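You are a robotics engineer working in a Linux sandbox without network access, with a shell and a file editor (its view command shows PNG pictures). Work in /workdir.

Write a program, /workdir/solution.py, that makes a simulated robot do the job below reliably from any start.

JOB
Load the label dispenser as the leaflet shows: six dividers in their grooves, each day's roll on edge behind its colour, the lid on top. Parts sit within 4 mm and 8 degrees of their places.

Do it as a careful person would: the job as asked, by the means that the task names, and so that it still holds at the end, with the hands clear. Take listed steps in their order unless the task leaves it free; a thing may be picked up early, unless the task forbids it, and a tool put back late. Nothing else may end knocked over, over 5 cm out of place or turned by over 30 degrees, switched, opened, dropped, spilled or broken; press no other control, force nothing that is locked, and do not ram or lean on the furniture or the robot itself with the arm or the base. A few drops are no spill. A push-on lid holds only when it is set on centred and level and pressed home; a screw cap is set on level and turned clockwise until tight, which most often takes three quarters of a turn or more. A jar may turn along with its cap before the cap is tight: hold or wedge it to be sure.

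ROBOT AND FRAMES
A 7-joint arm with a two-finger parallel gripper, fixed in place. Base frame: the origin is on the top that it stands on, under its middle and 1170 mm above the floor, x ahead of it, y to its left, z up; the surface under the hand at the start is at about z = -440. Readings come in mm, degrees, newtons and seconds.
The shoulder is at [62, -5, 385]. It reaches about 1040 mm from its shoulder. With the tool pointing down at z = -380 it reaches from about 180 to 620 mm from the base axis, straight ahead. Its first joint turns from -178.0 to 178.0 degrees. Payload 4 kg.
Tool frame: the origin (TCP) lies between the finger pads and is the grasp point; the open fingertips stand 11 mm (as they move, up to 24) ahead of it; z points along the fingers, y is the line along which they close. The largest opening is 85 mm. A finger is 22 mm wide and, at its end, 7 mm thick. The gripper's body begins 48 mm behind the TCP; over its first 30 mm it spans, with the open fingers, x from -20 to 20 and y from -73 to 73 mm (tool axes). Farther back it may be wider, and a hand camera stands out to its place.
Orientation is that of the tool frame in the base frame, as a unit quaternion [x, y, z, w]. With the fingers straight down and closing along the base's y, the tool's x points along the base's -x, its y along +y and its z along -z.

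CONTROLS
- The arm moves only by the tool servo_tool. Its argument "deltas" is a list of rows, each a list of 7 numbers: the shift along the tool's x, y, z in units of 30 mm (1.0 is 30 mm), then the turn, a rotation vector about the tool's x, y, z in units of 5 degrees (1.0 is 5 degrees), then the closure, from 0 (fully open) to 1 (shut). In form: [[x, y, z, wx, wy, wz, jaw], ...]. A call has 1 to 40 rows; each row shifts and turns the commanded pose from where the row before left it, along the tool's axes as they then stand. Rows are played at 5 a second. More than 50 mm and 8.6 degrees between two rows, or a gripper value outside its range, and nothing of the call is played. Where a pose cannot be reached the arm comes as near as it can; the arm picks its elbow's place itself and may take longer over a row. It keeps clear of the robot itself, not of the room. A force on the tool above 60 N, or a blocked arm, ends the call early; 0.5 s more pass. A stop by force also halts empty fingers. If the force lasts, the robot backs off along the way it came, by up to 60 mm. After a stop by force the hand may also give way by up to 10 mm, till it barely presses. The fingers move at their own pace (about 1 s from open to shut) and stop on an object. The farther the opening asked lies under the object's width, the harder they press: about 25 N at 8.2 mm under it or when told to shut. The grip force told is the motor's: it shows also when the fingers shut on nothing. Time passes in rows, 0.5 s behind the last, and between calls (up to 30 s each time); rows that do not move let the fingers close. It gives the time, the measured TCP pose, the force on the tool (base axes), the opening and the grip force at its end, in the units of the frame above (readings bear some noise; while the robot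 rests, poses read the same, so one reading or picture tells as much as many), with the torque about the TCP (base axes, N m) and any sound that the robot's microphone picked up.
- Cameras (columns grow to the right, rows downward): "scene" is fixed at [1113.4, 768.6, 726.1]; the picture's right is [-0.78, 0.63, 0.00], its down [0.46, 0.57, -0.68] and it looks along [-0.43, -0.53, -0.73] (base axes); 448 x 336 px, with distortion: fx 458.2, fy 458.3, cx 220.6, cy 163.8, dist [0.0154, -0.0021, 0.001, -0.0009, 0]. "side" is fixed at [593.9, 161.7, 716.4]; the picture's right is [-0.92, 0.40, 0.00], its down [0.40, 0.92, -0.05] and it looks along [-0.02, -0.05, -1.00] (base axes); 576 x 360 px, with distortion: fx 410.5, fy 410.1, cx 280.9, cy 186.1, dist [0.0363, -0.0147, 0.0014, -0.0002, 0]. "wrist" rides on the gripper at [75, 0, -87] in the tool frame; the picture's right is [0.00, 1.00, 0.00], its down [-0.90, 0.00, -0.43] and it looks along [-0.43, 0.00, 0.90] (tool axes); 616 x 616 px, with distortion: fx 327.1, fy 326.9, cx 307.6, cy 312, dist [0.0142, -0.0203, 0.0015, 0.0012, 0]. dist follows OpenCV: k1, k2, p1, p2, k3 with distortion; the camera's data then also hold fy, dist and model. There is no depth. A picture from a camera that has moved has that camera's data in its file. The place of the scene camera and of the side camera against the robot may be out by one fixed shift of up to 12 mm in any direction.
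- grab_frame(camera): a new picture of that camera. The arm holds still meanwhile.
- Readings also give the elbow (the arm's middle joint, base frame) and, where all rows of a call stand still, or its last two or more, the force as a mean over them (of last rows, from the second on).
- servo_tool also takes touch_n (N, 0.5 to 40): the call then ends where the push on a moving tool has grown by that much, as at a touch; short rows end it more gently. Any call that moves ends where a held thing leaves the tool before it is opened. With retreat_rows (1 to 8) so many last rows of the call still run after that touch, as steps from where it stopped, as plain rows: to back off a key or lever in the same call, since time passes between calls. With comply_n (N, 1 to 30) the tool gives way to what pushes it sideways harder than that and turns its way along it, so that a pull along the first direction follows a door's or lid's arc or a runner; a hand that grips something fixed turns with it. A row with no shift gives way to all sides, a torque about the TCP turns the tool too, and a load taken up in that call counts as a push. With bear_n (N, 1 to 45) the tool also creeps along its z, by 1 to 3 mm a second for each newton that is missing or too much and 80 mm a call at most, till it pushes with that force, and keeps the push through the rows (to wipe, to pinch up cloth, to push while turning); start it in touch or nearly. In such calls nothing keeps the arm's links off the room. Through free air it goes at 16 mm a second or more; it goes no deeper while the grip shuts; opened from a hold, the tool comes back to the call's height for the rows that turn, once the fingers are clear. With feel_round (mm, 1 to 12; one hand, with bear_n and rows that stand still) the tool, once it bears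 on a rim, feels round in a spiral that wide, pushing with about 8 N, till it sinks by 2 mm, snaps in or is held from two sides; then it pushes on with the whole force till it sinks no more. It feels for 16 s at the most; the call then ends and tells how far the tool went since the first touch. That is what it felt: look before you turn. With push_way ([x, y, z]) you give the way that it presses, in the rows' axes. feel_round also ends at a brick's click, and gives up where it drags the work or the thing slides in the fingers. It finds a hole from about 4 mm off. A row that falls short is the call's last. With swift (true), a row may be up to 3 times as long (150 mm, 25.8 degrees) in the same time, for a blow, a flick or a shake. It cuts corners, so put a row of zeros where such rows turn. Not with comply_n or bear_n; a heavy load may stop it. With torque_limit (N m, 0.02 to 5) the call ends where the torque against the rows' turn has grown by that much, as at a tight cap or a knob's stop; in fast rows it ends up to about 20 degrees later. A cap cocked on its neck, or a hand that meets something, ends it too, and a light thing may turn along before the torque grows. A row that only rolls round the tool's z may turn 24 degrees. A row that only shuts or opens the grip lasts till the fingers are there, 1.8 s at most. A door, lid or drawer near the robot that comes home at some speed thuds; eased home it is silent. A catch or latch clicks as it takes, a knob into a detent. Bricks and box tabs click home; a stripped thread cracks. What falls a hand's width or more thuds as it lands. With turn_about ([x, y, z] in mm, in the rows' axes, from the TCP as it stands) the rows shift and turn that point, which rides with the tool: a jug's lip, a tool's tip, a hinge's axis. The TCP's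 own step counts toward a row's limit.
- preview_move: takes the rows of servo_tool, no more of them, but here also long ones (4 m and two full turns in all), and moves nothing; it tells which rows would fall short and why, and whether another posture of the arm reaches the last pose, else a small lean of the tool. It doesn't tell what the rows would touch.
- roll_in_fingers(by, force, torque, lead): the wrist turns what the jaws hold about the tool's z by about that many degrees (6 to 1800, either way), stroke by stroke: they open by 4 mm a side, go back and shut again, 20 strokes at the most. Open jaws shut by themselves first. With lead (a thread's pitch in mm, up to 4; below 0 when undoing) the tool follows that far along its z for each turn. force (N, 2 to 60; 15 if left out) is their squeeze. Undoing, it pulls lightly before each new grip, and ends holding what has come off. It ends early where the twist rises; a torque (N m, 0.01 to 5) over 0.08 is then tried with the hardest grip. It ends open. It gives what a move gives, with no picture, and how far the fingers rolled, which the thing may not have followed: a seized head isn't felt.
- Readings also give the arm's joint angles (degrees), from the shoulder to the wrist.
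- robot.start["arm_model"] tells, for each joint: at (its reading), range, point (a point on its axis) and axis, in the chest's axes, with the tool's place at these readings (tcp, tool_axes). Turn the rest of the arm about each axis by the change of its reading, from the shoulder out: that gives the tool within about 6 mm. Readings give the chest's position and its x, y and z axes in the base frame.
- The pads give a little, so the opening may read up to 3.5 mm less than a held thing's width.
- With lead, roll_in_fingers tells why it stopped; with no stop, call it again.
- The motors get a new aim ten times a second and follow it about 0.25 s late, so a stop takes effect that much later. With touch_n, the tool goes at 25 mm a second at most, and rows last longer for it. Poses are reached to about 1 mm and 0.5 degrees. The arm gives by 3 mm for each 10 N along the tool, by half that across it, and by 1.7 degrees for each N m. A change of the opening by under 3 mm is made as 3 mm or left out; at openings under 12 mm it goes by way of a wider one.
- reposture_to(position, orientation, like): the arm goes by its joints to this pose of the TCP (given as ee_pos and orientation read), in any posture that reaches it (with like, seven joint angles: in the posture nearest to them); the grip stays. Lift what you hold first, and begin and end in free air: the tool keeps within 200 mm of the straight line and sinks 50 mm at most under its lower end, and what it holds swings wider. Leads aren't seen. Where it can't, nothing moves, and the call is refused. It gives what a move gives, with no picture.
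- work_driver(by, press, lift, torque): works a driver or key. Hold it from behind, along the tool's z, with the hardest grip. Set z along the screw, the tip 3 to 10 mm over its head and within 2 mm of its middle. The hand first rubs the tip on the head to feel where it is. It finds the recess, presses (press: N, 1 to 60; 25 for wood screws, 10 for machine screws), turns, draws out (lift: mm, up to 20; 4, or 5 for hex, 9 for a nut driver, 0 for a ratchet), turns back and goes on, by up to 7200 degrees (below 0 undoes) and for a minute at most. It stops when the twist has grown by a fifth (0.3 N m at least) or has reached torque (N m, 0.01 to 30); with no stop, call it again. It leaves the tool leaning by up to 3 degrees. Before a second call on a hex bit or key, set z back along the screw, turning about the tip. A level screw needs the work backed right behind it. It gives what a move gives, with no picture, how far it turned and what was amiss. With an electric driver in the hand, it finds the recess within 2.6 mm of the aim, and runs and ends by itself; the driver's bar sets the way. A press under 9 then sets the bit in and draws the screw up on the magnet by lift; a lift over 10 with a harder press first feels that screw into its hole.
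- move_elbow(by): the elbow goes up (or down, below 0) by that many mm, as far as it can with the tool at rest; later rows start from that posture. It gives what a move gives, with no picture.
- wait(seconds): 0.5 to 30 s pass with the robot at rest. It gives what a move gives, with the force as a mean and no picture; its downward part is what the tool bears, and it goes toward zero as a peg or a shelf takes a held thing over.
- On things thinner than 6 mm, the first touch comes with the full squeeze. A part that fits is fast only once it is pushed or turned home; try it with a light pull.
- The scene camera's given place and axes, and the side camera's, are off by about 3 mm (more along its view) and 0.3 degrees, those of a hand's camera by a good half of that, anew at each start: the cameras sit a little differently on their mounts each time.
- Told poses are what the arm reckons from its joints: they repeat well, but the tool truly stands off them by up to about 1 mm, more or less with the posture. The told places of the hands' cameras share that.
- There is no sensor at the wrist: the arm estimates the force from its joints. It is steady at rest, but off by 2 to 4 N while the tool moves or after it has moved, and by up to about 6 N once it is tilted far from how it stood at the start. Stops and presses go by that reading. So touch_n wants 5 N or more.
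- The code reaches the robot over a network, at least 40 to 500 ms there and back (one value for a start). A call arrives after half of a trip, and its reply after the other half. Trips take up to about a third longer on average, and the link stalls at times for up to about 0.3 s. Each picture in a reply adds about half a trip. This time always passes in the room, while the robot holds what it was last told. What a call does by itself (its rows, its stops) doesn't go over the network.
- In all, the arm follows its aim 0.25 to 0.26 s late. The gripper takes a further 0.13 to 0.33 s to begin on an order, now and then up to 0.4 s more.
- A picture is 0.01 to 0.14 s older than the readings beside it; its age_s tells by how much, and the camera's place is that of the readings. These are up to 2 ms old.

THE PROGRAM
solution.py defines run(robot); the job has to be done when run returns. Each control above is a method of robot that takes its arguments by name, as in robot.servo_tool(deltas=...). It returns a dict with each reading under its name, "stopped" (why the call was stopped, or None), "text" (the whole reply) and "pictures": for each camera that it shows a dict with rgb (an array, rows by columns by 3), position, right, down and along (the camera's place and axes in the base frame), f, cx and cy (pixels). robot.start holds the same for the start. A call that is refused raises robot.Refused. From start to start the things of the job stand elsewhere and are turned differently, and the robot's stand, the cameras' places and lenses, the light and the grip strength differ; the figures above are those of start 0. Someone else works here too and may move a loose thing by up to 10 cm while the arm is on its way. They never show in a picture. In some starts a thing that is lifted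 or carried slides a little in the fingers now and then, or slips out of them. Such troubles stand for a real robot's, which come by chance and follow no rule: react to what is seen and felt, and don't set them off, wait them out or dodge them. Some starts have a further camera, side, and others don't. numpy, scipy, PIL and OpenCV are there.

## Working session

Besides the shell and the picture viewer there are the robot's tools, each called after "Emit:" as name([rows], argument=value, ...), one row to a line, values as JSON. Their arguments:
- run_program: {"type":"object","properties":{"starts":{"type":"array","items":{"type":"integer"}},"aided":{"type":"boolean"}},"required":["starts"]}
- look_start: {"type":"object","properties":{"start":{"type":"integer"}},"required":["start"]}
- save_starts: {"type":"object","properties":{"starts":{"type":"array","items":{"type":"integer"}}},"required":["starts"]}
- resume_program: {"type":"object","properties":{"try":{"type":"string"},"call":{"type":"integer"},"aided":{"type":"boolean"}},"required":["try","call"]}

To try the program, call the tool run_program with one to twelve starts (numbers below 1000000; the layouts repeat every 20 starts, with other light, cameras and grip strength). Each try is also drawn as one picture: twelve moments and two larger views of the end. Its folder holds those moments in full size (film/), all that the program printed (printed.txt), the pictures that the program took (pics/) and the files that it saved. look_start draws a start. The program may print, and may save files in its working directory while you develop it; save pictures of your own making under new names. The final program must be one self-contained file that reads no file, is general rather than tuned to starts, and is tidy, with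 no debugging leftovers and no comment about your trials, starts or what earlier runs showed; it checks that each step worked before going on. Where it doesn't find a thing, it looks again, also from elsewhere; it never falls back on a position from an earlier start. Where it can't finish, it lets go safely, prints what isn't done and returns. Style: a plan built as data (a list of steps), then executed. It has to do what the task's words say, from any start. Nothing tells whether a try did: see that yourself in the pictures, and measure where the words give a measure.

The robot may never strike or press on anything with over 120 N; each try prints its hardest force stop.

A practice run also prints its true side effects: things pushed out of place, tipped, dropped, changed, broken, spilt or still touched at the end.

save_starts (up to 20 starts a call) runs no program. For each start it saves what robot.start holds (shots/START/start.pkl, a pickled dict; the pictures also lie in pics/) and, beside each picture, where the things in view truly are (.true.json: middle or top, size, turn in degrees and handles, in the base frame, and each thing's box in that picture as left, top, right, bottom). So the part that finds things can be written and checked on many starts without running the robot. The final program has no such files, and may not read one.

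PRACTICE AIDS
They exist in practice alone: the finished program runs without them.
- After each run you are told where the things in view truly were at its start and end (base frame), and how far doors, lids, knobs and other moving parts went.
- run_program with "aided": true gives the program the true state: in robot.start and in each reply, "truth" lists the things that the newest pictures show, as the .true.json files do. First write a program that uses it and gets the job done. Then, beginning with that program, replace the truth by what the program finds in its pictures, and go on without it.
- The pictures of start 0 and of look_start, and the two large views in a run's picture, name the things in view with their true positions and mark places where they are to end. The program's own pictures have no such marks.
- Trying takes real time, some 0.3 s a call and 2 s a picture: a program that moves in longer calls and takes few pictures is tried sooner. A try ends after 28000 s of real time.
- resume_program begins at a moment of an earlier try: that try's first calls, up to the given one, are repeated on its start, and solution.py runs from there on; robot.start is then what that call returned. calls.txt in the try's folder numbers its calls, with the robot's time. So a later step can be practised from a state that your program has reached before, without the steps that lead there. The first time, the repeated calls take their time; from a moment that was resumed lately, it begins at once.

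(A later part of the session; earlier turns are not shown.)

```bash
cd /workdir && sed -n 1,520p solution.py
```

```text
"""Loads the day label dispenser: six dividers, seven rolls, the lid.

Lengths are in mm and angles in degrees. A pose is a 4 x 4 matrix. Every part is found by
matching a model of its edges to the pictures, and is looked at again before it is taken,
while it is held, and after it has been let go.
"""
import contextlib
import copy
import functools
import itertools
from dataclasses import dataclass, field, replace

import cv2
import numpy as np
from scipy.ndimage import binary_opening, distance_transform_edt, maximum_filter
from scipy.optimize import linear_sum_assignment
from scipy.spatial.distance import cdist
from scipy.spatial.transform import Rotation

X, Y, Z = np.eye(3)

# The dispenser. Its x runs from Monday to Sunday, its y from the colour strip to the back.
PITCH, FLOOR, RIM, END_TOP = 32.0, 5.0, 22.6, 70.0
DIVIDER_WIDTH, DIVIDER_HEIGHT = 75.0, 60.0
ROLL_RADIUS, ROLL_WIDTH, CORE_RADIUS = 27.5, 25.0, 19.0
LID_SKIRT, LID_TOP, HANDLE_TOP = 10.0, 13.5, 36.0
PLATE = 6.0
DAY_COLOURS = {
    "Monday": (50, 115, 210), "Tuesday": (240, 215, 30), "Wednesday": (230, 55, 50),
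    "Thursday": (150, 85, 45), "Friday": (65, 180, 85), "Saturday": (245, 145, 45),
    "Sunday": (45, 40, 40),
}
DAYS = list(DAY_COLOURS)


class Trouble(Exception):
    """A step went wrong in a way that another attempt may put right."""


# ---------------------------------------------------------------------------- poses

def unit(vector):
    return vector / np.linalg.norm(vector, axis=-1, keepdims=True)


def wrap(angle, period=360.0):
    return (angle + period / 2) % period - period / 2


def bearing(vector):
    return np.degrees(np.arctan2(vector[..., 1], vector[..., 0]))


def off_axis(point):
    """How far a point is from the axis of the robot's base."""
    return np.hypot(point[..., 0], point[..., 1])


def level(yaw):
    return np.stack([np.cos(np.radians(yaw)), np.sin(np.radians(yaw)), np.zeros_like(yaw)], -1)


def pose_of(position=(0, 0, 0), turn=(0, 0, 0)):
    """A pose from a position and a rotation vector or matrix."""
    pose = np.eye(4)
    turn = np.asarray(turn, float)
    pose[:3, :3] = turn if turn.ndim == 2 else Rotation.from_rotvec(turn, degrees=True).as_matrix()
    pose[:3, 3] = position
    return pose


def turn_of(pose):
    return Rotation.from_matrix(pose[:3, :3]).as_rotvec(degrees=True)


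def inverse(pose):
    return pose_of(-pose[:3, :3].T @ pose[:3, 3], pose[:3, :3].T)


def apply(pose, points):
    return np.asarray(points, float) @ pose[:3, :3].T + pose[:3, 3]


def apply_each(poses, points):
    return points @ poses[:, :3, :3].transpose(0, 2, 1) + poses[:, None, :3, 3]


def shifted(pose, by):
    return pose_of(by) @ pose


def turned(pose, turn, pivot):
    return pose_of(pivot, turn) @ pose_of(-np.asarray(pivot)) @ pose


def apart(one, other):
    """The distance and the angle between two poses."""
    between = inverse(one) @ other
    return np.linalg.norm(between[:3, 3]), np.linalg.norm(turn_of(between))


# ---------------------------------------------------------------------------- models

@dataclass(eq=False)
class Shape:
    """Points on a thing's edges, and convex solids that hide what lies behind them.

    A point with a surface normal lies on a rounded side: it is an edge only on the outline.
    """
    points: np.ndarray
    tangents: np.ndarray
    weights: np.ndarray
    normals: np.ndarray
    solids: list

    def radius(self):
        return np.linalg.norm(self.points, axis=1).max()


def make_shape(edges, solids, spacing=3.0):
    """edges holds (start, end, weight) or (start, end, weight, surface normal)."""
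    samples = []
    for start, end, weight, *normal in edges:
        start, run = np.asarray(start, float), np.subtract(end, start)
        count = max(1, round(np.linalg.norm(run) / spacing))
        samples += [(start + run * (k + 0.5) / count, unit(run), weight, normal[0] if normal else 0 * X)
                    for k in range(count)]
    return Shape(*(np.array(column, float) for column in zip(*samples)), solids)


def block(corner, opposite, margin=0.3):
    return np.eye(3), np.minimum(corner, opposite) + margin, np.maximum(corner, opposite) - margin


def chain(points, weight=1.0):
    return [(a, b, weight) for a, b in zip(points, points[1:])]


def rectangle(x, y, half_x, half_y, z, weight=1.0):
    corners = [(-1, -1), (1, -1), (1, 1), (-1, 1), (-1, -1)]
    return chain([(x + i * half_x, y + j * half_y, z) for i, j in corners], weight)


def upright(angle):
    return np.roll(level(angle), 1)


def circle(x, radius, weight=1.0):
    return chain([x * X + radius * upright(a) for a in np.linspace(0, 360, 49)], weight)


def dispenser_shape():
    edges, solids = [], [block((-111, -41.5, 0), (111, 41.5, FLOOR))]
    for side in (-1, 1):
        edges += [((side * x, -40, END_TOP), (side * x, 40, END_TOP), 2) for x in (111, 113.6)]
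        edges += [((-111, side * y, RIM), (111, side * y, RIM), 1) for y in (38.4, 41.5)]
        edges += [((side * 112.3, y, RIM), (side * 112.3, y, END_TOP), 0.5) for y in (-42, 42)]
        edges += [((side * 111, -30, FLOOR), (side * 111, 30, FLOOR), 0.5)]
        solids += [block((side * 111, -41.8, 0), (side * 113.6, 41.8, END_TOP)),
                   block((-111, side * 38.4, 0), (111, side * 41.5, RIM))]
        for x in PITCH * np.arange(-3, 4):
            edges += [((x - 10, side * y, 8.2), (x + 10, side * y, 8.2), 0.5) for y in (15.1, 17.9)]
            edges += [((x + dx, side * 15.1, 8.2), (x + dx, side * 17.9, 8.2), 3) for dx in (-10.8, 10.8)]
        for x, dx in itertools.product(PITCH * np.arange(-2.5, 3), (-3.2, 3.2)):
            edges += [((x + dx, side * 32.8, RIM), (x + dx, side * 38.2, RIM), 1)]
    return make_shape(edges, solids)


def divider_corner(side, up):
    """The centre and the radius of one of a divider's corners."""
    radius = 8.0 if up > 0 else 0.5
    return np.array([0, side * (DIVIDER_WIDTH / 2 - radius), up * (DIVIDER_HEIGHT / 2 - radius)]), radius


def divider_shape():
    """Its x is its normal and its origin its middle."""
    outline, edges = [], []
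    for quarter, corner in enumerate([(1, 1), (-1, 1), (-1, -1), (1, -1)]):
        centre, radius = divider_corner(*corner)
        outline += [centre + radius * upright(90 * quarter + a) for a in ((0, 30, 60, 90) if radius > 1 else (45,))]
        for normal in (upright(90 * quarter + a) for a in range(5, 90, 10)):
            edges.append((centre + radius * normal - X, centre + radius * normal + X, 8, normal))
    edges += [edge for x in (-1.5, 1.5) for edge in chain([p + x * X for p in outline + outline[:1]])]
    normals = np.array([X, Y, Z, unit(Z + Y), unit(Z - Y)])
    extents = np.array([p + x * X for p in outline for x in (-1.5, 1.5)]) @ normals.T
    return make_shape(edges, [(normals, extents.min(0) + 0.25, extents.max(0) - 0.25)], 2.5)


def roll_shape():
    """Its x is its axis and its origin its middle."""
    edges = [(ROLL_RADIUS * n - 11 * X, ROLL_RADIUS * n + 11 * X, 1, n) for n in map(upright, range(0, 360, 10))]
    for side in (-1, 1):
        edges += circle(side * 12.5, ROLL_RADIUS, 0.6) + circle(side * 11.0, ROLL_RADIUS + 0.2)
        edges += circle(side * 12.9, CORE_RADIUS, 1.5)
    normals = np.array([X] + [upright(a) for a in range(0, 180, 15)])
    half = np.array([ROLL_WIDTH / 2 - 0.2] + [ROLL_RADIUS - 0.4] * 12)
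    return make_shape(edges, [(normals, -half, half)], 4.0)


def lid_shape():
    """Its x is its length and its origin the middle of its lower rim."""
    edges = rectangle(0, 0, 118.3, 45.7, LID_TOP) + rectangle(0, 0, 118.5, 46, 0, 0.4)
    edges += rectangle(0, 0, 29.5, 6.2, HANDLE_TOP - 0.8) + rectangle(0, 0, 29.5, 7, LID_TOP + 1.2)
    return make_shape(edges, [block((-118.3, -45.7, 0), (118.3, 45.7, LID_TOP)),
                              block((-29.5, -6.2, 0), (29.5, 6.2, HANDLE_TOP - 0.8))], 4.0)


def holder_shape(half_x, half_y, slots, ribs):
    """A plate with ribs (y, half length, half width, top) at each slot. Its origin lies under its middle."""
    edges = rectangle(0, 0, half_x, half_y, PLATE, 2)
    for slot, (y, half_length, half_width, top) in itertools.product(slots, ribs):
        edges += rectangle(slot[0, 3], slot[1, 3] + y, half_length, half_width, top, 0.5)
    return make_shape(edges, [block((-half_x, -half_y, 0), (half_x, half_y, PLATE))])


def joined(members):
    """One shape out of several (shape, pose) pairs."""
    columns, solids = [], []
    for shape, pose in members:
        turn = pose[:3, :3].T
        columns.append((apply(pose, shape.points), shape.tangents @ turn, shape.weights, shape.normals @ turn))
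        for normals, low, high in shape.solids:
            normals = normals @ turn
            solids.append((normals, low + normals @ pose[:3, 3], high + normals @ pose[:3, 3]))
    return Shape(*map(np.concatenate, zip(*columns)), solids)


def fingertip(opening):
    """How far the fingertips stand ahead of the TCP."""
    return 24.2 - 57 * (1 - np.sqrt(1 - (opening / 114 - 0.087) ** 2))


def hand_solids(opening):
    tip, gap = fingertip(opening), opening / 2
    solids = [block((-17, -42, -170), (17, 42, -49))]
    for side in (-1, 1):
        solids += [block((-12.3, side * (gap - 0.8), tip + 1.2), (12.3, side * (gap + 8.5), tip - 39)),
                   block((-10, side * gap, tip - 9), (10, side * (gap + 15), tip - 39)),
                   block((-21, side * (0.6 * gap + 2), tip - 50), (21, side * (gap + 22), -100)),
                   block((-20, side * (gap + 2), tip - 33), (20, side * (gap + 17), -100)),
                   block((-15, side * (gap + 2), tip - 41), (15, side * 85, -100))]
    return solids


@functools.lru_cache
def hand_shape(opening, closing_to):
    """The fingers on their way between two openings, the gripper, its camera and the wrist, as boxes."""
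    tip, gap = fingertip(opening), opening / 2
    boxes = [((-20, -38, -48), (20, 38, -80)), ((-43, -43, -80), (43, 43, -135)), ((30, -48, -79), (100, 48, -125)),
             ((-50, -50, -135), (50, 50, -230)), ((-80, -80, -230), (80, 80, -380))]
    for side, (near, far) in itertools.product((-1, 1), [(0, 10), (10, 20), (20, 33), (33, 50), (50, 65), (65, 105)]):
        half, inner, outer = 11 if far <= 33 else 20, closing_to / 2 * (far <= 50), min(gap + 0.8 + 0.62 * far, 73)
        boxes.append(((-half, side * inner, tip - near), (half, side * outer, tip - far)))
    edges = [(a, b, 1) for box in boxes for a, b in itertools.combinations(itertools.product(*zip(*box)), 2)
             if np.count_nonzero(np.subtract(a, b)) == 1]
    near_tips = make_shape([edge for edge in edges if edge[0][2] > tip - 32], [], 2.5)
    solids = [block(a, b - 8 * Z, 0) for a, b in boxes]
    rest = make_shape([edge for edge in edges if edge[0][2] <= tip - 32], solids, 14)
    return joined([(near_tips, np.eye(4)), (rest, np.eye(4))])


@functools.lru_cache
def hand_corners(opening, closing_to):
    """A few of the hand's points that stand for all of it, the outermost first."""
    points = hand_shape(opening, closing_to).points
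    chosen, distance = [], np.linalg.norm(points, axis=1)
    weight = 1 / (45 + np.abs(points[:, 2]))
    for _ in range(160):
        chosen.append(points[np.argmax(distance * weight)])
        distance = np.minimum(distance, np.linalg.norm(points - chosen[-1], axis=1))
    return np.array(chosen)


DISPENSER, DIVIDER, ROLL, LID = dispenser_shape(), divider_shape(), roll_shape(), lid_shape()
HOLLOW_LID = replace(LID, solids=[(normals, low + LID_SKIRT * Z, high) for normals, low, high in LID.solids])
RIM_TOPS = np.array([(x, y, RIM + 0.3) for x in range(-108, 109, 4) for y in (-40, 40)])
RACK_SLOTS = [pose_of((33 * x, 0, PLATE + DIVIDER_HEIGHT / 2)) for x in np.arange(-2.5, 3)]
TRAY_SLOTS = [pose_of((28 * x, 88 * y, PLATE + ROLL_RADIUS))
              for y in (-1, 0, 1) for x in range(abs(y) - 2, 3, 2)]
RACK = holder_shape(94.5, 45, RACK_SLOTS, [(0, 4, 22.5, 17)])
TRAY = holder_shape(75.5, 115.3, TRAY_SLOTS, [(y, 13.5, 1.5, 10) for y in (-16.5, 16.5)])


# ---------------------------------------------------------------------------- pictures

WRIST_MOUNT = pose_of((75, 0, -86.8), np.array([[0, -0.90259, -0.43051], [1, 0, 0], [0, -0.43051, 0.90259]]))


def hidden(points, eye, bodies):
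    """Which points lie behind one of the (pose, solids) bodies."""
    behind = np.zeros(len(points), bool)
    for pose, solids in bodies:
        back = inverse(pose)
        local, local_eye = apply(back, points), apply(back, eye)
        for normals, low, high in solids:
            start = local @ normals.T
            run = normals @ local_eye - start + 1e-9
            a, b = (low - start) / run, (high - start) / run
            enter, leave = np.minimum(a, b).max(1), np.maximum(a, b).min(1)
            behind |= (enter < leave) & (leave > 0) & (enter < 1)
    return behind


class View:
    """A picture with its camera. A wrist view also knows where the hand is in it."""

    def __init__(self, picture, mount=None, opening=85.0):
        axes = np.array([picture["right"], picture["down"], picture["along"]], float).T
        self.pose = pose_of(picture["position"], Rotation.from_matrix(axes).as_matrix())
        self.rgb = np.asarray(picture["rgb"], np.float32)[..., :3].copy()
        self.focal = np.array([picture["f"], picture.get("fy", picture["f"])], float)
        self.centre = np.array([picture["cx"], picture["cy"]], float)
        self.lens = np.array(picture.get("dist", np.zeros(5)), float)
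        self.tool, self.hand = None, []
        if mount is not None:
            self.tool = self.pose @ inverse(WRIST_MOUNT)
            self.pose = self.tool @ mount
            self.hand = [(self.tool, hand_solids(opening))]

    @property
    def eye(self):
        return self.pose[:3, 3]

    def moved_to(self, tool, opening):
        """The same wrist camera with the tool at another pose, to tell what it would see from there."""
        view = copy.copy(self)
        view.pose, view.tool, view.hand = tool @ inverse(self.tool) @ self.pose, tool, [(tool, hand_solids(opening))]
        return view

    def project(self, points):
        """The pixels of points, and whether each lies in the picture."""
        local = (points - self.eye) @ self.pose[:3, :3]
        depth = np.maximum(local[..., 2], 1.0)
        x, y = np.clip(local[..., 0] / depth, -1.4, 1.4), np.clip(local[..., 1] / depth, -1.4, 1.4)
        k1, k2, p1, p2, k3 = self.lens
        r2 = x * x + y * y
        gain = 1 + r2 * (k1 + r2 * (k2 + r2 * k3))
        pixels = np.stack([x * gain + 2 * p1 * x * y + p2 * (r2 + 2 * x * x),
                           y * gain + 2 * p2 * x * y + p1 * (r2 + 2 * y * y)], -1) * self.focal + self.centre
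        inside = (pixels > 3) & (pixels < np.array(self.rgb.shape[1::-1]) - 4)
        return pixels, inside.all(-1) & (local[..., 2] > 20)

    def sample(self, pixels, image=None):
        grid = pixels.reshape(len(pixels), -1, 2).astype(np.float32)
        image = self.rgb if image is None else image
        values = cv2.remap(image, grid, None, cv2.INTER_LINEAR, borderMode=cv2.BORDER_REPLICATE)
        return values.reshape(pixels.shape[:-1] + image.shape[2:])

    def sees(self, points, bodies=()):
        """Which points lie in the picture, behind neither the hand nor one of the bodies."""
        return self.project(points)[1] & ~hidden(points, self.eye, [*bodies, *self.hand])


# ---------------------------------------------------------------------------- fitting a model

STEP, FOUND = 0.5, 0.45


def contrast(one, other):
    return np.linalg.norm(one - other, axis=-1) / (40 + (one + other).mean(-1) / 2)


def edge_worth(strength):
    return strength ** 2 / (strength ** 2 + 0.12 ** 2)


def on_outline(shape, pose, view):
    """Which of a shape's points make an edge in a view: on a rounded side, only those seen grazing."""
    return np.abs((shape.normals * unit(apply(inverse(pose), view.eye) - shape.points)).sum(1)) < 0.088


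@dataclass
class Fit:
    pose: np.ndarray
    support: float = 0.0
    count: int = 0

    @property
    def merit(self):
        """The share of the model's visible points that lie on edges, less if these are few."""
        return self.support * self.count / (self.count + 15)

    @property
    def evidence(self):
        """How many more of its points lie on edges than would by chance."""
        return (self.support - 0.4) * self.count


class EdgeScan:
    """How strong the picture's edges are along the normal through each visible model point."""

    def __init__(self, shape, pose, views, others, reach):
        points, tangents = apply(pose, shape.points), shape.tangents @ pose[:3, :3].T
        self.offsets = np.arange(-reach, reach + STEP / 2, STEP)
        across = np.arange(-reach - STEP, reach + 1.5 * STEP, STEP)
        nudges = [apply(pose @ pose_of(0.1 * d[:3], 0.1 * d[3:]), shape.points) for d in np.eye(6)]
        strengths, slopes, weights = [np.zeros((0, len(self.offsets)))], [np.zeros((0, 6))], [np.zeros(0)]
        for view in views:
            pixels = view.project(points)[0]
            along = view.project(points + tangents)[0] - pixels
            length = np.linalg.norm(along, axis=1) + 1e-9
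            keep = view.sees(points, [(pose, shape.solids), *others])
            keep &= length * np.linalg.norm(points - view.eye, axis=1) > 0.12 * view.focal[0]
            keep &= on_outline(shape, pose, view)
            if not keep.any():
                continue
            pixels, along = pixels[keep], along[keep] / length[keep, None]
            normal = along[:, ::-1] * (1, -1)
            grid = pixels[:, None] + across[:, None] * normal[:, None]
            profile = sum(view.sample(grid + t * along[:, None]) for t in (-1.5, -0.5, 0.5, 1.5)) / 4
            strengths.append(contrast(profile[:, 2:], profile[:, :-2]))
            slopes.append(np.stack([((view.project(n[keep])[0] - pixels) * normal).sum(1) / 0.1 for n in nudges], 1))
            weights.append(shape.weights[keep])
        self.strength, self.slope, self.weight = map(np.concatenate, (strengths, slopes, weights))
        self.count = len(self.weight)

    def peaks(self):
        """The places of the strength's local maxima, and how much each counts (0 to 1)."""
        left, middle, right = self.strength[:, :-2], self.strength[:, 1:-1], self.strength[:, 2:]
        is_peak = (middle >= left) & (middle > right)
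        place = self.offsets[1:-1] + STEP * is_peak * (right - left) / (2 * (2 * middle - left - right) + 1e-9)
        return place, is_peak * edge_worth(middle)

    def search(self, spread):
        """The change of pose, within about twice the spread, that puts most points on edges."""
        random = np.random.default_rng(0)
        stride = max(1, self.count // 350)
        slope, weight = self.slope[::stride], self.weight[::stride]
        worth = self.peaks()[1][::stride]
        rows = np.arange(len(slope))
        best = np.zeros((1, 6))
        for scale, width, keep in ((1.0, 2.5, 24), (0.35, 1.5, 10), (0.12, 0.9, 1)):
            near = np.exp(-0.5 * ((self.offsets[:, None] - self.offsets[1:-1]) / width) ** 2)
            score = np.pad((worth[:, None] * near).max(2), ((0, 0), (1, 1)))
            trials = np.vstack([best, best[random.integers(len(best), size=2500)]
                                + scale * spread * random.standard_normal((2500, 6))])
            columns = np.rint((trials @ slope.T - self.offsets[0]) / STEP).astype(int) + 1
            total = score[rows, np.clip(columns, 0, score.shape[1] - 1)] @ weight / weight.sum()
            total -= 0.004 * ((trials / (spread + 1e-9)) ** 2).sum(1)
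            best = trials[np.argsort(-total)[:keep]]
        return best[0]


def fit(shape, guess, views, spread, others=()):
    """Fits a shape to views. spread: how far off each of the guess's own six axes may be."""
    spread = np.asarray(spread, float)
    scan = EdgeScan(shape, guess, views, others, 2)
    if scan.count < 12:
        return Fit(guess)
    reach = np.clip(np.ceil(2.5 * np.percentile(np.linalg.norm(scan.slope * spread, axis=1), 80)), 4, 40)
    change = EdgeScan(shape, guess, views, others, reach).search(spread)
    stiffness = 1 / (spread + 1e-4) ** 2
    for width in (2.0, 1.3, 0.9, 0.7):
        scan = EdgeScan(shape, guess @ pose_of(change[:3], change[3:]), views, others, 5)
        if scan.count < 12:
            return Fit(guess)
        place, worth = scan.peaks()
        step = np.zeros(6)
        for _ in range(5):
            miss = place - (scan.slope @ step)[:, None]
            vote = worth * np.exp(-0.5 * (miss / width) ** 2)
            share = vote / (vote.sum(1, keepdims=True) + 0.15) * scan.weight[:, None] * 0.3
            normal = scan.slope.T @ (scan.slope * share.sum(1, keepdims=True)) + np.diag(stiffness)
            step += np.linalg.solve(normal, scan.slope.T @ (share * miss).sum(1) - stiffness * (change + step))
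        change = change + step
    on_edge = (worth * (np.abs(miss) < 1.1)).max(1)
    return Fit(guess @ pose_of(change[:3], change[3:]), on_edge @ scan.weight / scan.weight.sum(), scan.count)


def calibrate_wrist(pictures):
    """Where the wrist camera truly sits on the tool, from the outline of the open hand."""
    outline = [((11, 43, 8.05), (11, 48.4, 8.05), 2), ((-11, 42.7, 6), (-11, 42.7, -24), 1),
               ((6, 42.5, 11), (-5.4, 42.5, 11), 1), ((11, 48.7, 7), (11, 48.7, 1), 1),
               ((15, 32, -45.15), (15, 17.5, -62.4), 0.3), ((15, 7.4, -50.75), (15, 13.8, -50.75), 1),
               ((15, 0.4, -52.5), (15, 6.7, -50.85), 1), ((15, 14.15, -51), (15, 14.15, -52.8), 1)]
    to_camera = inverse(WRIST_MOUNT)
    shape = make_shape([(*apply(to_camera, np.multiply((a, b), (1, side, 1))), weight)
                        for a, b, weight in outline for side in (-1, 1)], [], 1.0)
    views = [View({**picture, "position": np.zeros(3), "right": X, "down": Y, "along": Z}) for picture in pictures]
    found = fit(shape, np.eye(4), views, (1.3, 1.3, 1.3, 0.12, 0.12, 0.12))
    return WRIST_MOUNT @ inverse(found.pose) if found.support > 0.4 else WRIST_MOUNT


def divider_in_hand(view, held):
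    """The pose in the tool of a held divider, from the two ends of its edge, which is all that shows."""
    eye = apply(inverse(view.tool), view.eye) * (1, 0, 1)
    angles = np.arange(-14, 64, 0.1)
    arc = eye + 135 * np.stack([-np.sin(np.radians(angles)), 0 * angles, np.cos(np.radians(angles))], 1)
    left, middle, right = (
        view.sample(view.project(apply(view.tool, arc[:, None] + np.outer(ys, Y)))[0]).mean(1)
        for ys in ((-3.0, -2.5), (-0.6, 0, 0.6), (2.5, 3.0)))

    def along(line):
        return contrast(np.roll(line, 3, 0), np.roll(line, -3, 0))

    def mean_before(values):
        return np.mean([np.roll(values, k) for k in range(3, 18)], 0)

    across = edge_worth(np.maximum(along(middle) - np.minimum(along(left), along(right)), 0))
    across *= along(middle) / (maximum_filter(along(middle), 9) + 1e-6)
    sides = edge_worth(np.minimum(contrast(middle, left), contrast(middle, right)))
    ending = mean_before(sides) - np.roll(mean_before(sides), -20)
    near = across * (0.7 - 0.3 * ending)
    far = across * (0.8 + 0.2 * ending) * np.clip(mean_before(middle.mean(1)) / 90 - 0.3, 0, 1)

    aside, drop, turn = (a.ravel() for a in np.meshgrid(
        np.arange(-3, 3.1, 0.5), np.arange(-3, 26, 0.25), np.arange(-7, 7.1, 0.25)))
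    score = -0.5 * (aside / 0.9) ** 2 - 0.5 * (turn / (0.5 + 0.2 * np.clip(drop, 0, 8))) ** 2
    score -= np.minimum(0.5 * (drop / 1.2) ** 2, np.where(drop > 0, 1.2 + 0.03 * drop, 9))
    to_camera, pivot = np.sign(held[0, 1]), apply(inverse(held), 10 * Z)
    for sign, evidence in ((1, near), (-1, far)):
        corner, radius = divider_corner(sign * to_camera, -sign)
        moved = Rotation.from_rotvec(np.outer(turn, X), degrees=True).apply(corner - pivot) + pivot
        ray = apply(held, moved + np.outer(aside, Y) - np.outer(drop, Z)) - eye
        tangent = np.arctan2(-ray[:, 0], ray[:, 2]) - sign * np.arcsin(radius / np.linalg.norm(ray, axis=1))
        score += 5 * np.interp(np.degrees(tangent), angles, evidence)
    best = np.argmax(score)
    slide = aside[best] * Y - drop[best] * Z
    return held @ turned(pose_of(slide), turn[best] * X, pivot + slide)
```

```bash
cd /workdir && sed -n 520,1050p solution.py
```

```text
    return held @ turned(pose_of(slide), turn[best] * X, pivot + slide)


# ---------------------------------------------------------------------------- finding things

def ground_grid(centre, half, cell):
    steps = np.arange(-half, half + cell / 2, cell)
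    x, y = np.meshgrid(centre[0] + steps, centre[1] + steps)
    return np.stack([x, y, np.full_like(x, centre[2])], -1)


def rectify(view, grid):
    """The picture laid on a grid of points, and which of these it shows."""
    image = view.sample(view.project(grid)[0], cv2.GaussianBlur(view.rgb, (0, 0), 0.8))
    return image, view.sees(grid.reshape(-1, 3)).reshape(grid.shape[:2])


def sight_point(view, height):
    """Where a camera's axis meets a level plane."""
    axis = view.pose[:3, 2]
    return view.eye + axis * (height - view.eye[2]) / axis[2]


def table_height(scene, views, heights):
    """The height at which the colours of the scene picture agree best with those of other views."""
    def pattern(view, grid):
        image, seen = rectify(view, grid)
        tint = image / (image.sum(2, keepdims=True) + 60)
        tint = np.dstack([tint[..., 0] - tint[..., 2], tint[..., 0] - tint[..., 1]]) * seen[..., None]
        around = cv2.GaussianBlur(tint, (0, 0), 6) / (cv2.GaussianBlur(seen * 1.0, (0, 0), 6) + 1e-6)[..., None]
        return np.tanh((tint - around) / 0.06) * seen[..., None]

    def agreement(height):
        grid = ground_grid(sight_point(scene, height), 420, 10)
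        reference = pattern(scene, grid)
        others = [pattern(view, grid) for view in views]
        return sum((reference * other).sum() / np.sqrt((other ** 2).sum() * (reference ** 2).sum() + 1e3)
                   for other in others)

    return float(max(heights, key=agreement))


def directed_edges(image, gain):
    """Twelve maps of how much each pixel looks like an edge, one for each direction."""
    dx, dy = (cv2.Scharr(image, -1, *d) / 16 / (40 + image.mean(2, keepdims=True)) for d in ((1, 0), (0, 1)))
    xx, yy, xy = (dx * dx).sum(2), (dy * dy).sum(2), (dx * dy).sum(2)
    normal, worth = np.arctan2(2 * xy, xx - yy), edge_worth(gain * np.sqrt(xx + yy))
    return np.array([worth * np.exp(4 * (-np.cos(normal - a) - 1))
                     for a in np.linspace(0, 2 * np.pi, 12, endpoint=False, dtype=np.float32)])


def direction_index(along):
    """Which of these maps holds the edges that run along a vector."""
    return np.rint(np.arctan2(along[..., 1], along[..., 0]) * 12 / np.pi).astype(int) % 12


class EdgeMaps:
    """A view's edges laid on level planes over the table, sorted by their direction."""
    CELL, LAYER = 3.0, 7.0

    def __init__(self, view, centre, half):
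        self.view, self.centre, self.half, self.layers = view, np.array(centre, float), half, {}
        self.colour = cv2.GaussianBlur(view.rgb, (0, 0), 0.7)

    def layer(self, index):
        if index not in self.layers:
            grid = ground_grid(self.centre + index * self.LAYER * Z, self.half, self.CELL)
            coarse = grid[::3, ::3]
            seen = self.view.sees(coarse.reshape(-1, 3)).reshape(coarse.shape[:2]).astype(np.uint8)
            seen = cv2.resize(cv2.erode(seen, None), grid.shape[:2], interpolation=cv2.INTER_NEAREST)
            image = self.view.sample(self.view.project(grid)[0], self.colour)
            maps = np.array([cv2.dilate(m, np.ones((2, 2))) for m in directed_edges(image, 0.6)])
            maps = np.array([cv2.GaussianBlur(m, (0, 0), 0.8) for m in maps - 0.8 * maps.mean(0)])
            self.layers[index] = np.pad(maps * seen, ((0, 0), (50, 50), (50, 50)))
        return self.layers[index]

    def match(self, shape, rest, yaws):
        """For each cell, how well the shape in its resting pose matches there, and at what yaw."""
        points, tangents = apply(rest, shape.points), shape.tangents @ rest[:3, :3].T
        on_top = ~hidden(points, 500 * Z, [(rest, shape.solids)]) & (np.abs(tangents[:, 2]) < 0.5)
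        on_top &= np.abs(shape.normals @ rest[2, :3]) < 0.1
        chosen = np.flatnonzero(on_top)[::max(1, on_top.sum() // 130)]
        size = len(self.layer(0)[0]) - 100
        best, best_yaw = np.full((size, size), -1.0), np.zeros((size, size))
        for yaw in yaws:
            total = np.zeros((size, size), np.float32)
            turn = pose_of(turn=yaw * Z)
            for point, direction in zip(apply(turn, points[chosen]), direction_index(apply(turn, tangents[chosen]))):
                column, row = np.rint(point[:2] / self.CELL).astype(int) + 50
                total += self.layer(round(point[2] / self.LAYER))[direction, row:row + size, column:column + size]
            best_yaw[total > best * len(chosen)] = yaw
            best = np.maximum(best, total / len(chosen))
        return best, best_yaw

    def candidates(self, shape, rest, yaws, count):
        """The poses at which the shape matches best."""
        score, yaw = self.match(shape, rest, yaws)
        grid = ground_grid(self.centre, self.half, self.CELL)
        cells = np.argwhere(score == maximum_filter(score, 9))
        cells = sorted(map(tuple, cells), key=lambda cell: -score[cell])[:count]
        return [pose_of(grid[cell], yaw[cell] * Z) @ rest for cell in cells]


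# ---------------------------------------------------------------------------- colours

def ink(view, points, bodies):
    """The colour of a printed surface, apart from its lettering; None if too little of it shows."""
    points = points[view.sees(points, bodies)]
    if len(points) < 20:
        return None
    colours = view.sample(view.project(points)[0])
    purity = colours.max(1) - 2 * colours.min(1)
    return np.median(colours[purity >= np.percentile(purity, 65)], 0)


def roll_colour(view, pose, bodies):
    normals = np.array([upright(a) for a in range(0, 360, 4)])
    normals = normals[normals @ unit(apply(inverse(pose), view.eye)) > 0.45]
    band = (ROLL_RADIUS * normals[:, None] + np.outer(np.arange(-8, 9, 2), X)).reshape(-1, 3)
    return ink(view, apply(pose, band), bodies)


def strip_patch(bay):
    """Points on one day's field of the colour strip."""
    return np.array([(PITCH * (bay - 3) + x, -41.8, z) for x in range(-12, 13, 2) for z in range(6, 18, 2)])


def tones(colours):
    """A set of colours, freed of the brightness and the cast that they share."""
    logs = np.log(np.array(colours, float) + 0.35 * np.mean(colours))
    return logs - logs.mean(0)


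def unlikeness(one, other):
    """How far two colours differ, more by their hue than by their brightness."""
    difference = np.log(one + 25) - np.log(other + 25)
    return difference.std() + 0.2 * abs(difference.mean())


def likeness_to_week(colours):
    """How well seven colours follow those of the days, from -1 to 1."""
    seen, week = tones(colours), tones(list(DAY_COLOURS.values()))
    return (seen * week).sum() / (np.linalg.norm(week) * max(np.linalg.norm(seen), 1.0))


def days_of(colours):
    """The day that each of seven colours stands for."""
    misfit = ((tones(colours)[:, None] - tones(list(DAY_COLOURS.values()))) ** 2).sum(2)
    return linear_sum_assignment(misfit)[1]


# ---------------------------------------------------------------------------- finding what has fallen

def tilts(step, most=90):
    """Turns that lean z all round by up to an angle, about step degrees apart."""
    rings = [(tilt, max(1, round(360 * np.sin(np.radians(tilt)) / step))) for tilt in np.arange(0, most + 1, step)]
    return [pose_of(turn=tilt * level(360 * k / count)) for tilt, count in rings for k in range(count)]


def bodies_of(things):
    return [(thing.pose, thing.shape.solids) for thing in things]


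def outside(points, bodies):
    """How far each point lies outside the (pose, solids) bodies; below 0 if it lies in one."""
    distance = np.full(len(points), 1e3)
    for pose, solids in bodies:
        local = pose[:3, :3].T @ (points - pose[:3, 3]).T
        for normals, low, high in solids:
            along = normals @ local
            distance = np.minimum(distance, np.maximum(low[:, None] - along, along - high[:, None]).max(0))
    return distance


def edge_cells(shape, pose, view, bodies):
    """The direction, row and column of each of a shape's edge points that a view shows."""
    points, tangents = apply(pose, shape.points), shape.tangents @ pose[:3, :3].T
    shown = view.sees(points, bodies) & on_outline(shape, pose, view)
    pixels = view.project(points[shown])[0]
    columns, rows = np.rint(pixels).astype(int).T
    return direction_index(view.project(points[shown] + tangents[shown])[0] - pixels), rows, columns


def unexplained_edges(view, things):
    """A picture's edges, sorted by their direction, without those of the given things."""
    maps = directed_edges(cv2.GaussianBlur(view.rgb, (0, 0), 0.7), 1.2)
    explained, bodies = np.zeros_like(maps), bodies_of(things)
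    for thing in things:
        directions, rows, columns = edge_cells(thing.shape, thing.pose, view, bodies)
        for turn in (-1, 0, 1):
            explained[(directions + turn) % 12, rows, columns] = 1
    maps *= 1 - 0.85 * np.array([cv2.dilate(m, np.ones((5, 5))) for m in explained])
    maps = np.array([cv2.GaussianBlur(cv2.dilate(m, np.ones((3, 3))), (0, 0), 1.2) for m in maps])
    return maps - 0.8 * maps.mean(0)


class EdgeVolume:
    """How well several views bear out an unexplained edge, by its direction and its place over the table."""
    DIRECTIONS = np.array([tilt[:3, 2] for tilt in tilts(22.5)])

    def __init__(self, views, things, centre, half, height, cell):
        self.cell, sides = cell, np.arange(-half, half, cell)
        grid = centre + np.stack(np.meshgrid(sides, sides, np.arange(0, height, cell), indexing="ij"), -1)
        points = grid.reshape(-1, 3)
        bodies = bodies_of(thing for thing in things if np.abs(thing.position - centre).max() < half + 130)
        total = np.zeros((len(self.DIRECTIONS), len(points)), np.float32)
        self.bodies, self.edges = bodies, [(view, unexplained_edges(view, things)) for view in views]
        for view, maps in self.edges:
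            seen = view.sees(points, bodies)
            pixels = view.project(points[seen])[0]
            slopes = np.stack([view.project(points[seen] + axis)[0] - pixels for axis in (X, Y, Z)], -1)
            slopes = slopes.astype(np.float32)
            columns, rows = np.rint(pixels).astype(int).T
            total[:, ~seen] += 0.1
            for k, direction in enumerate(self.DIRECTIONS.astype(np.float32)):
                total[k, seen] += maps[direction_index(slopes @ direction), rows, columns]
        total[:, outside(points, bodies) < -1.5] = -len(views)
        self.worth = (total * (200 / len(views))).astype(np.int16).reshape(-1, *grid.shape[:3])
        self.grid, self.remoteness = grid, (((grid - centre)[..., :2] / half) ** 2).sum(-1)

    def support(self, shape, pose):
        """How well the unexplained edges bear out a shape at a pose."""
        worth = []
        for view, maps in self.edges:
            worth += list(maps[edge_cells(shape, pose, view, [*self.bodies, (pose, shape.solids)])])
        return np.mean(worth)

    def candidates(self, sketch, turns, floor):
        """Yields poses of a sketch turned in the given ways: good matches near the middle and off the clutter first."""
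        size = np.array(self.worth.shape[1:])
        best, best_turn = np.zeros(size, np.float32), np.zeros(size, int)
        for number, turn in enumerate(turns):
            points = apply(turn, sketch.points)
            cells = np.rint(points / self.cell).astype(int)
            directions = np.abs(apply(turn, sketch.tangents) @ self.DIRECTIONS.T).argmax(1)
            shown = np.flatnonzero(~hidden(points, 500 * Z, [(turn, sketch.solids)]))
            low = np.maximum(-cells.min(0), 0)
            high = np.maximum(size - cells.max(0), low)

            def window(cell):
                return tuple(map(slice, low + cell, high + cell))

            total = np.zeros(high - low, np.int16)
            for k in shown:
                total += self.worth[directions[k]][window(cells[k])]
            better = total > best[window(0)] * len(shown)
            best[window(0)][better], best_turn[window(0)][better] = total[better] / len(shown), number
        best, given = best / 200 - 0.12 * self.remoteness - floor.clutter[floor.cells(self.grid)], []
        for cell in zip(*np.unravel_index(np.argsort(-best, axis=None)[:3000], size)):
            pose = shifted(turns[best_turn[cell]], self.grid[cell])
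            points = apply(pose, sketch.points)
            if all(cdist(points, other).min(1).max() > 3 * self.cell for other in given):
                given.append(points)
                yield pose


@dataclass
class Sketch:
    """A part's main edges and the ways in which it may lie, for a search in a block with such cells.

    body: what of it other things cannot reach into.
    """
    shape: Shape
    turns: list
    cell: int
    spread: tuple
    body: Shape


FLAT = pose_of(turn=90 * Y)
SKETCHES = {
    DIVIDER: Sketch(make_shape([(side * 37 * Y - 24 * Z, side * 37 * Y + 24 * Z, 1) for side in (-1, 1)]
                               + [(side * 29.5 * Z - 32 * Y, side * 29.5 * Z + 32 * Y, 1) for side in (-1, 1)], [], 7),
                    [tilt @ pose_of(turn=spin * Z) @ FLAT for tilt in tilts(9) for spin in range(0, 180, 9)],
                    3, (2, 2, 2, 3, 3, 3), DIVIDER),
    ROLL: Sketch(make_shape([(x * X + r * upright(a), x * X + r * upright(a + 20), 1) for x in (-12.5, 12.5)
                             for r in (ROLL_RADIUS + 0.4, CORE_RADIUS) for a in range(0, 360, 20)], ROLL.solids, 99),
                 [tilt @ FLAT for tilt in tilts(9)], 3, (2, 2, 2, 0, 3, 3), ROLL),
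    LID: Sketch(make_shape(rectangle(0, 0, 118.3, 45.7, LID_TOP)
                           + rectangle(0, 0, 29.5, 6.2, HANDLE_TOP - 0.8), [], 14),
                [tilt @ pose_of(turn=spin * Z) for tilt in tilts(6, 54) for spin in range(0, 180, 4)],
                5, (3, 3, 3, 3, 2, 2), HOLLOW_LID),
}


def nearness(shape, pose, things, table):
    """Points on a shape and on the things round it, and how far each is from the other party."""
    own = apply(pose, shape.points)
    distances = cdist([thing.position for thing in things], own[::5]).min(1)
    near = [thing for thing, distance in zip(things, distances) if distance < thing.shape.radius + 25]
    theirs = np.vstack([np.zeros((0, 3))] + [apply(thing.pose, thing.shape.points) for thing in near])
    theirs = theirs[theirs[:, 2] > own[:, 2].min() - 8]
    own = own[own[:, 2] < theirs[:, 2].max(initial=own[:, 2].min()) + 8]
    gaps = np.minimum(own[:, 2] - table, outside(own, bodies_of(near)))
    return np.vstack([own, theirs]), np.concatenate([gaps, outside(theirs, [(pose, shape.solids)])])


def rests(shape, pose, things, table, slack):
    """Whether a part at this pose would be borne by what it touches."""
    points, gaps = nearness(shape, pose, things, table)
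    touching = points[gaps < slack] - pose[:3, 3]
    return len(touching) > 0 and min((touching @ level(a)).max() for a in range(0, 360, 15)) > -2 * slack


def pierced(shape, pose, things):
    """How many points of the holders would stand over a part at this pose."""
    points = np.vstack([apply(thing.pose, thing.shape.points) for thing in things if thing.shape not in SKETCHES])
    core = [(normals, low + np.minimum(3, (high - low) / 4), high - np.minimum(3, (high - low) / 4))
            for normals, low, high in shape.solids]
    return hidden(points, pose[:3, 3] - 1e4 * Z, [(pose, core)]).sum()


def is_wall(pose, things):
    """Whether what looks like a standing divider is a wall of something known."""
    return abs(pose[2, 0]) < 0.5 and outside(pose[None, :3, 3], bodies_of(things))[0] < 1.5


class FloorPlan:
    """Where the table is bare, and where something unknown covers it.

    The views vote on each cell, but not where they are washed out. The scene picture only settles ties.
    """
    CELL, HALF = 6.0, 600.0

    def __init__(self, views, scene, things, centre):
        self.grid = ground_grid(centre, self.HALF, self.CELL)
        points, bodies = self.grid.reshape(-1, 3), bodies_of(things)
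        gap = outside(points + 3 * Z, bodies)
        votes, explained = np.zeros(len(points)), np.zeros(len(points), bool)
        for view, weight in [(scene, 0.5)] + [(view, 1) for view in views]:
            image, seen = rectify(view, self.grid)
            logs, covered = np.log(image + 12).reshape(-1, 3), hidden(points, view.eye, bodies)
            shown = seen.ravel() & ~covered
            explained |= seen.ravel() & covered & (view is not scene)
            if (shown & (gap < 40)).sum() > 50:
                logs -= np.median(logs[shown & (gap < 40)], 0)
                darkest, middle, _ = np.sort(image).reshape(-1, 3).T
                alike = (logs.std(1) < 0.075) & (logs.mean(1) > -0.7) & (darkest < 240)
                votes += weight * shown * np.where(alike, 1, np.where(middle < 240, -1, 0))
        size, patch = self.grid.shape[:2], np.ones((5, 5))
        bare = binary_opening((votes > 0).reshape(size), patch)
        unknown = binary_opening(~bare & ~explained.reshape(size), patch)
        self.depth = self.CELL * distance_transform_edt(unknown)
        self.clutter = np.maximum(cv2.GaussianBlur(unknown * 1.0, (0, 0), 60 / self.CELL) - 0.25, 0)
        self.table = centre[2]

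    def cells(self, points):
        cells = np.clip(np.rint((points - self.grid[0, 0]) / self.CELL).astype(int), 0, len(self.grid) - 1)
        return cells[..., 1], cells[..., 0]

    def terrain(self, slope, things=()):
        """The heights of the given things, and of the unknown ones if these rise at such a slope.

        Those may be as high as a standing leaflet, or as the top that the robot stands on.
        """
        tops = np.full(self.depth.shape, -np.inf)
        for points in (apply(thing.pose, thing.shape.points) for thing in things):
            np.maximum.at(tops, self.cells(points), points[:, 2])
        unknown = np.minimum(self.table + slope * self.depth, max(self.table + 290, 0))
        return np.maximum(maximum_filter(tops, 3), np.where(self.depth > 0, unknown, -np.inf))

    def headroom(self, points, terrain):
        return (points[..., 2] - terrain[(..., *self.cells(points))]).min(-1)

    def room(self, things):
        """How far each cell is from the given things and from the unknown ones."""
        gap = outside(self.grid.reshape(-1, 3) + 3 * Z, bodies_of(things))
        return self.CELL * distance_transform_edt((self.depth == 0) & (gap > 0).reshape(self.depth.shape))


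def sightings(shape, views, things, floor, centre, expected=(), wide=False):
    """(credit, pose) for where a part of this shape shows round a spot, the things known aside; the best first."""
    sketch, table, bodies = SKETCHES[shape], centre[2], bodies_of(things)
    block_size = (450, 70, 5) if wide else (45 * sketch.cell, 30 + 32 * sketch.cell, sketch.cell)
    volume, ranked = EdgeVolume(views, things, centre, *block_size), []
    guesses = itertools.chain(expected, volume.candidates(sketch.shape, sketch.turns, floor))
    guesses = (guess for guess in guesses if rests(sketch.body, guess, things, table, 6))
    for guess, flip in itertools.product(itertools.islice(guesses, 16), (0, 180) if shape is DIVIDER else (0,)):
        found = fit(shape, guess @ pose_of(turn=flip * X), views, sketch.spread, bodies)
        pose = found.pose
        if found.merit > 0.8 * FOUND and not (shape is DIVIDER and is_wall(pose, things)):
            doubt = (0.03 * max(0, -2 - nearness(sketch.body, pose, things, table)[1].min())
                     + 0.015 * min(pierced(sketch.body, pose, things), 16)
                     + 0.1 * (not rests(sketch.body, pose, things, table, 3))
                     + floor.clutter[floor.cells(pose[:3, 3])])
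            ranked.append((found.merit + volume.support(shape, pose) - doubt, pose))
    return sorted(ranked, key=lambda pair: -pair[0])


# ---------------------------------------------------------------------------- the arm

FULL_OPENING, WRIST_LENGTH, NEAREST, FARTHEST, MOST_TWIST = 85.0, 309.5, 262.0, 720.0, 165.0


def tool_pose(position, heading, lean=(0, 0, 0)):
    """The tool pointing down with its camera towards heading, then leaned by a rotation vector."""
    return pose_of(position, lean) @ pose_of(turn=heading * Z) @ pose_of(turn=180 * X)


def wrist_of(pose):
    return pose[..., :3, 3] - WRIST_LENGTH * pose[..., :3, 2]


def lean_of(pose):
    axis = np.cross(-Z, pose[:3, 2])
    sine = np.linalg.norm(axis) + 1e-12
    return axis / sine * np.degrees(np.arctan2(sine, -pose[2, 2]))


def lean_angle(pose):
    return np.degrees(np.arccos(np.clip(-pose[..., 2, 2], -1, 1)))


def heading_of(pose):
    """Where the camera's side of the tool would point if the lean were undone."""
    return bearing(pose[..., :3, 0] + pose[..., :3, 2] * pose[..., 2:3, 0] / (1 + 1e-9 - pose[..., 2:3, 2]))


def corner(side, other_side, opposite):
    """The angle between two sides of a triangle."""
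    cosine = (side ** 2 + other_side ** 2 - opposite ** 2) / (2 * side * other_side)
    return np.degrees(np.arccos(np.clip(cosine, -1, 1)))


def rows_through(poses, opening):
    steps, jaw = [inverse(a) @ b for a, b in zip(poses, poses[1:])], 1 - opening / FULL_OPENING
    return [[*map(float, step[:3, 3] / 30), *map(float, turn_of(step) / 5), jaw] for step in steps]


class Arm:
    """Moves the tool through poses and keeps track of the pose last commanded."""

    def __init__(self, robot):
        self.robot, self.state = robot, robot.start
        self.aim, self.opening, self.bumps = self.pose, FULL_OPENING, []
        self.mount = calibrate_wrist([robot.start["pictures"]["wrist"]])
        joints = np.array(robot.start["arm_model"]["point"])
        self.shoulder = np.array(robot.start["chest position"]) + joints[0] * (1, 1, 0)
        self.upper_arm, self.forearm = np.linalg.norm(np.diff(joints[1::2], axis=0), axis=1)
        self.most_pitch, self.most_flex = (robot.start["arm_model"]["range"][joint][1] for joint in (1, 5))

    @property
    def pose(self):
        return pose_of(self.state["ee_pos"], Rotation.from_quat(self.state["orientation"]).as_matrix())

    @property
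    def width(self):
        return self.state["gripper_width"]

    def view(self, camera="wrist"):
        picture = self.robot.grab_frame(camera=camera)["pictures"][camera]
        return View(picture, self.mount, max(self.width, 0)) if camera == "wrist" else View(picture)

    def stretch(self, pose):
        """How far the wrist would be beyond its farthest place (above 0) or its nearest (below 0)."""
        distance = np.linalg.norm(wrist_of(pose) - self.shoulder, axis=-1)
        return distance - np.clip(distance, NEAREST, FARTHEST)

    def pitch(self, pose):
        """How far the upper arm would be turned down from upright, with the elbow up."""
        reach = wrist_of(pose) - self.shoulder
        return 90 - np.degrees(np.arctan2(reach[..., 2], off_axis(reach))) - corner(
            self.upper_arm, np.linalg.norm(reach, axis=-1), self.forearm)

    def flex(self, pose):
        """How far the wrist would be bent, with the elbow up."""
        reach, pitch = wrist_of(pose) - self.shoulder, np.radians(self.pitch(pose))[..., None]
        elbow = self.upper_arm * (np.sin(pitch) * level(bearing(reach)) + np.cos(pitch) * Z)
        return np.degrees(np.arccos(np.clip((unit(reach - elbow) * pose[..., :3, 2]).sum(-1), -1, 1)))

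    def postures(self, poses):
        """The joint angles for many poses, with the elbow up and the wrist unwound."""
        reach, pitch = wrist_of(poses) - self.shoulder, self.pitch(poses)
        elbow = 180 - corner(self.upper_arm, self.forearm, np.linalg.norm(reach, axis=1))
        forearm = Rotation.from_euler("ZY", np.column_stack([bearing(reach), pitch + elbow]), degrees=True).as_matrix()
        bend = forearm.transpose(0, 2, 1) @ poses[:, :3, :3] * (-1, -1, 1)
        spin = np.degrees(np.arctan2(bend[:, 0, 1] - bend[:, 1, 0], bend[:, 0, 0] + bend[:, 1, 1]))
        roll = wrap(-bearing(bend[..., 2]), 180)
        roll = np.where(np.abs(spin - roll) > np.minimum(MOST_TWIST, 225 - np.abs(roll)), wrap(roll + 180), roll)
        flex = np.degrees(np.arctan2((bend[..., 2] * level(-roll)).sum(1), bend[:, 2, 2]))
        return np.column_stack([bearing(reach), pitch, 0 * pitch, elbow, roll, flex, spin - roll])

    def spare(self, pose):
        """How many mm, roughly, the wrist has to spare at a pose; below 0 if it is out of reach."""
        return np.minimum.reduce([10 - np.abs(self.stretch(pose)), 6 * (self.most_pitch - self.pitch(pose)),
                                  2 * (self.most_flex - 4 - self.flex(pose)),
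                                  5 * (MOST_TWIST - np.abs(self.twist(pose)))])

    def reachable(self, pose, ahead=0.0):
        """The pose, leaned about a point ahead of the TCP till the wrist is within reach and not bent too far."""
        outwards, pivot = np.cross(pose[:3, 3] - self.shoulder, Z), apply(pose, ahead * Z)
        for _ in range(90):
            excess = self.stretch(pose) + max(0, self.flex(pose) + 10 - self.most_flex)
            if abs(excess) < 4:
                break
            pose = turned(pose, 0.5 * np.sign(excess) * unit(outwards), pivot)
        return pose

    def twist(self, pose):
        """The camera's heading, counted from straight away from the shoulder."""
        return wrap(heading_of(pose) - bearing(pose[..., :3, 3] - self.shoulder))

    def upright(self, position, twist):
        return self.reachable(tool_pose(position, bearing(position - self.shoulder) + twist))

    def line(self, start, goal, stride, eased=True):
        """Poses on the way from start to goal. The camera never swings past the robot's side of the tool."""
        origin, run = start[:3, 3], goal[:3, 3] - start[:3, 3]
        sweep = wrap(bearing(goal[:3, 3] - self.shoulder) - bearing(origin - self.shoulder))
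        turn, tilt = self.twist(goal) - self.twist(start) + sweep, lean_of(goal) - lean_of(start)
        if abs(wrap(turn)) < 15:
            turn = wrap(turn)
        size = max(np.linalg.norm(run) / stride, np.hypot(turn, np.linalg.norm(tilt)) / (stride / 5))
        count = max(1, int(np.ceil(size)))
        pace = np.minimum(1, 0.4 * np.minimum(np.arange(count + 2) + 1, np.arange(count + 2)[::-1] + 1))
        pace = pace if eased and count > 1 else np.ones(count)
        shares = np.cumsum(pace)[:-1] / pace.sum()
        return [self.reachable(tool_pose(origin + s * run, heading_of(start) + s * turn, lean_of(start) + s * tilt))
                for s in shares] + [goal]

    def route(self, start, goals, stride, eased=True):
        poses = [start]
        for goal in goals:
            if max(apart(poses[-1], goal)) > 0.05:
                poses += self.line(poses[-1], goal, stride, eased)
        return poses

    def heed(self, reply, goal):
        """Takes in the reply to a move. Returns what went amiss, or None. Notes where the arm has met the room."""
        bumped = "leant on" in reply["text"] and "leant on" not in self.state["text"]
        self.state, amiss = reply, reply["stopped"] or ("out of reach" if "out of reach" in reply["text"] else None)
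```

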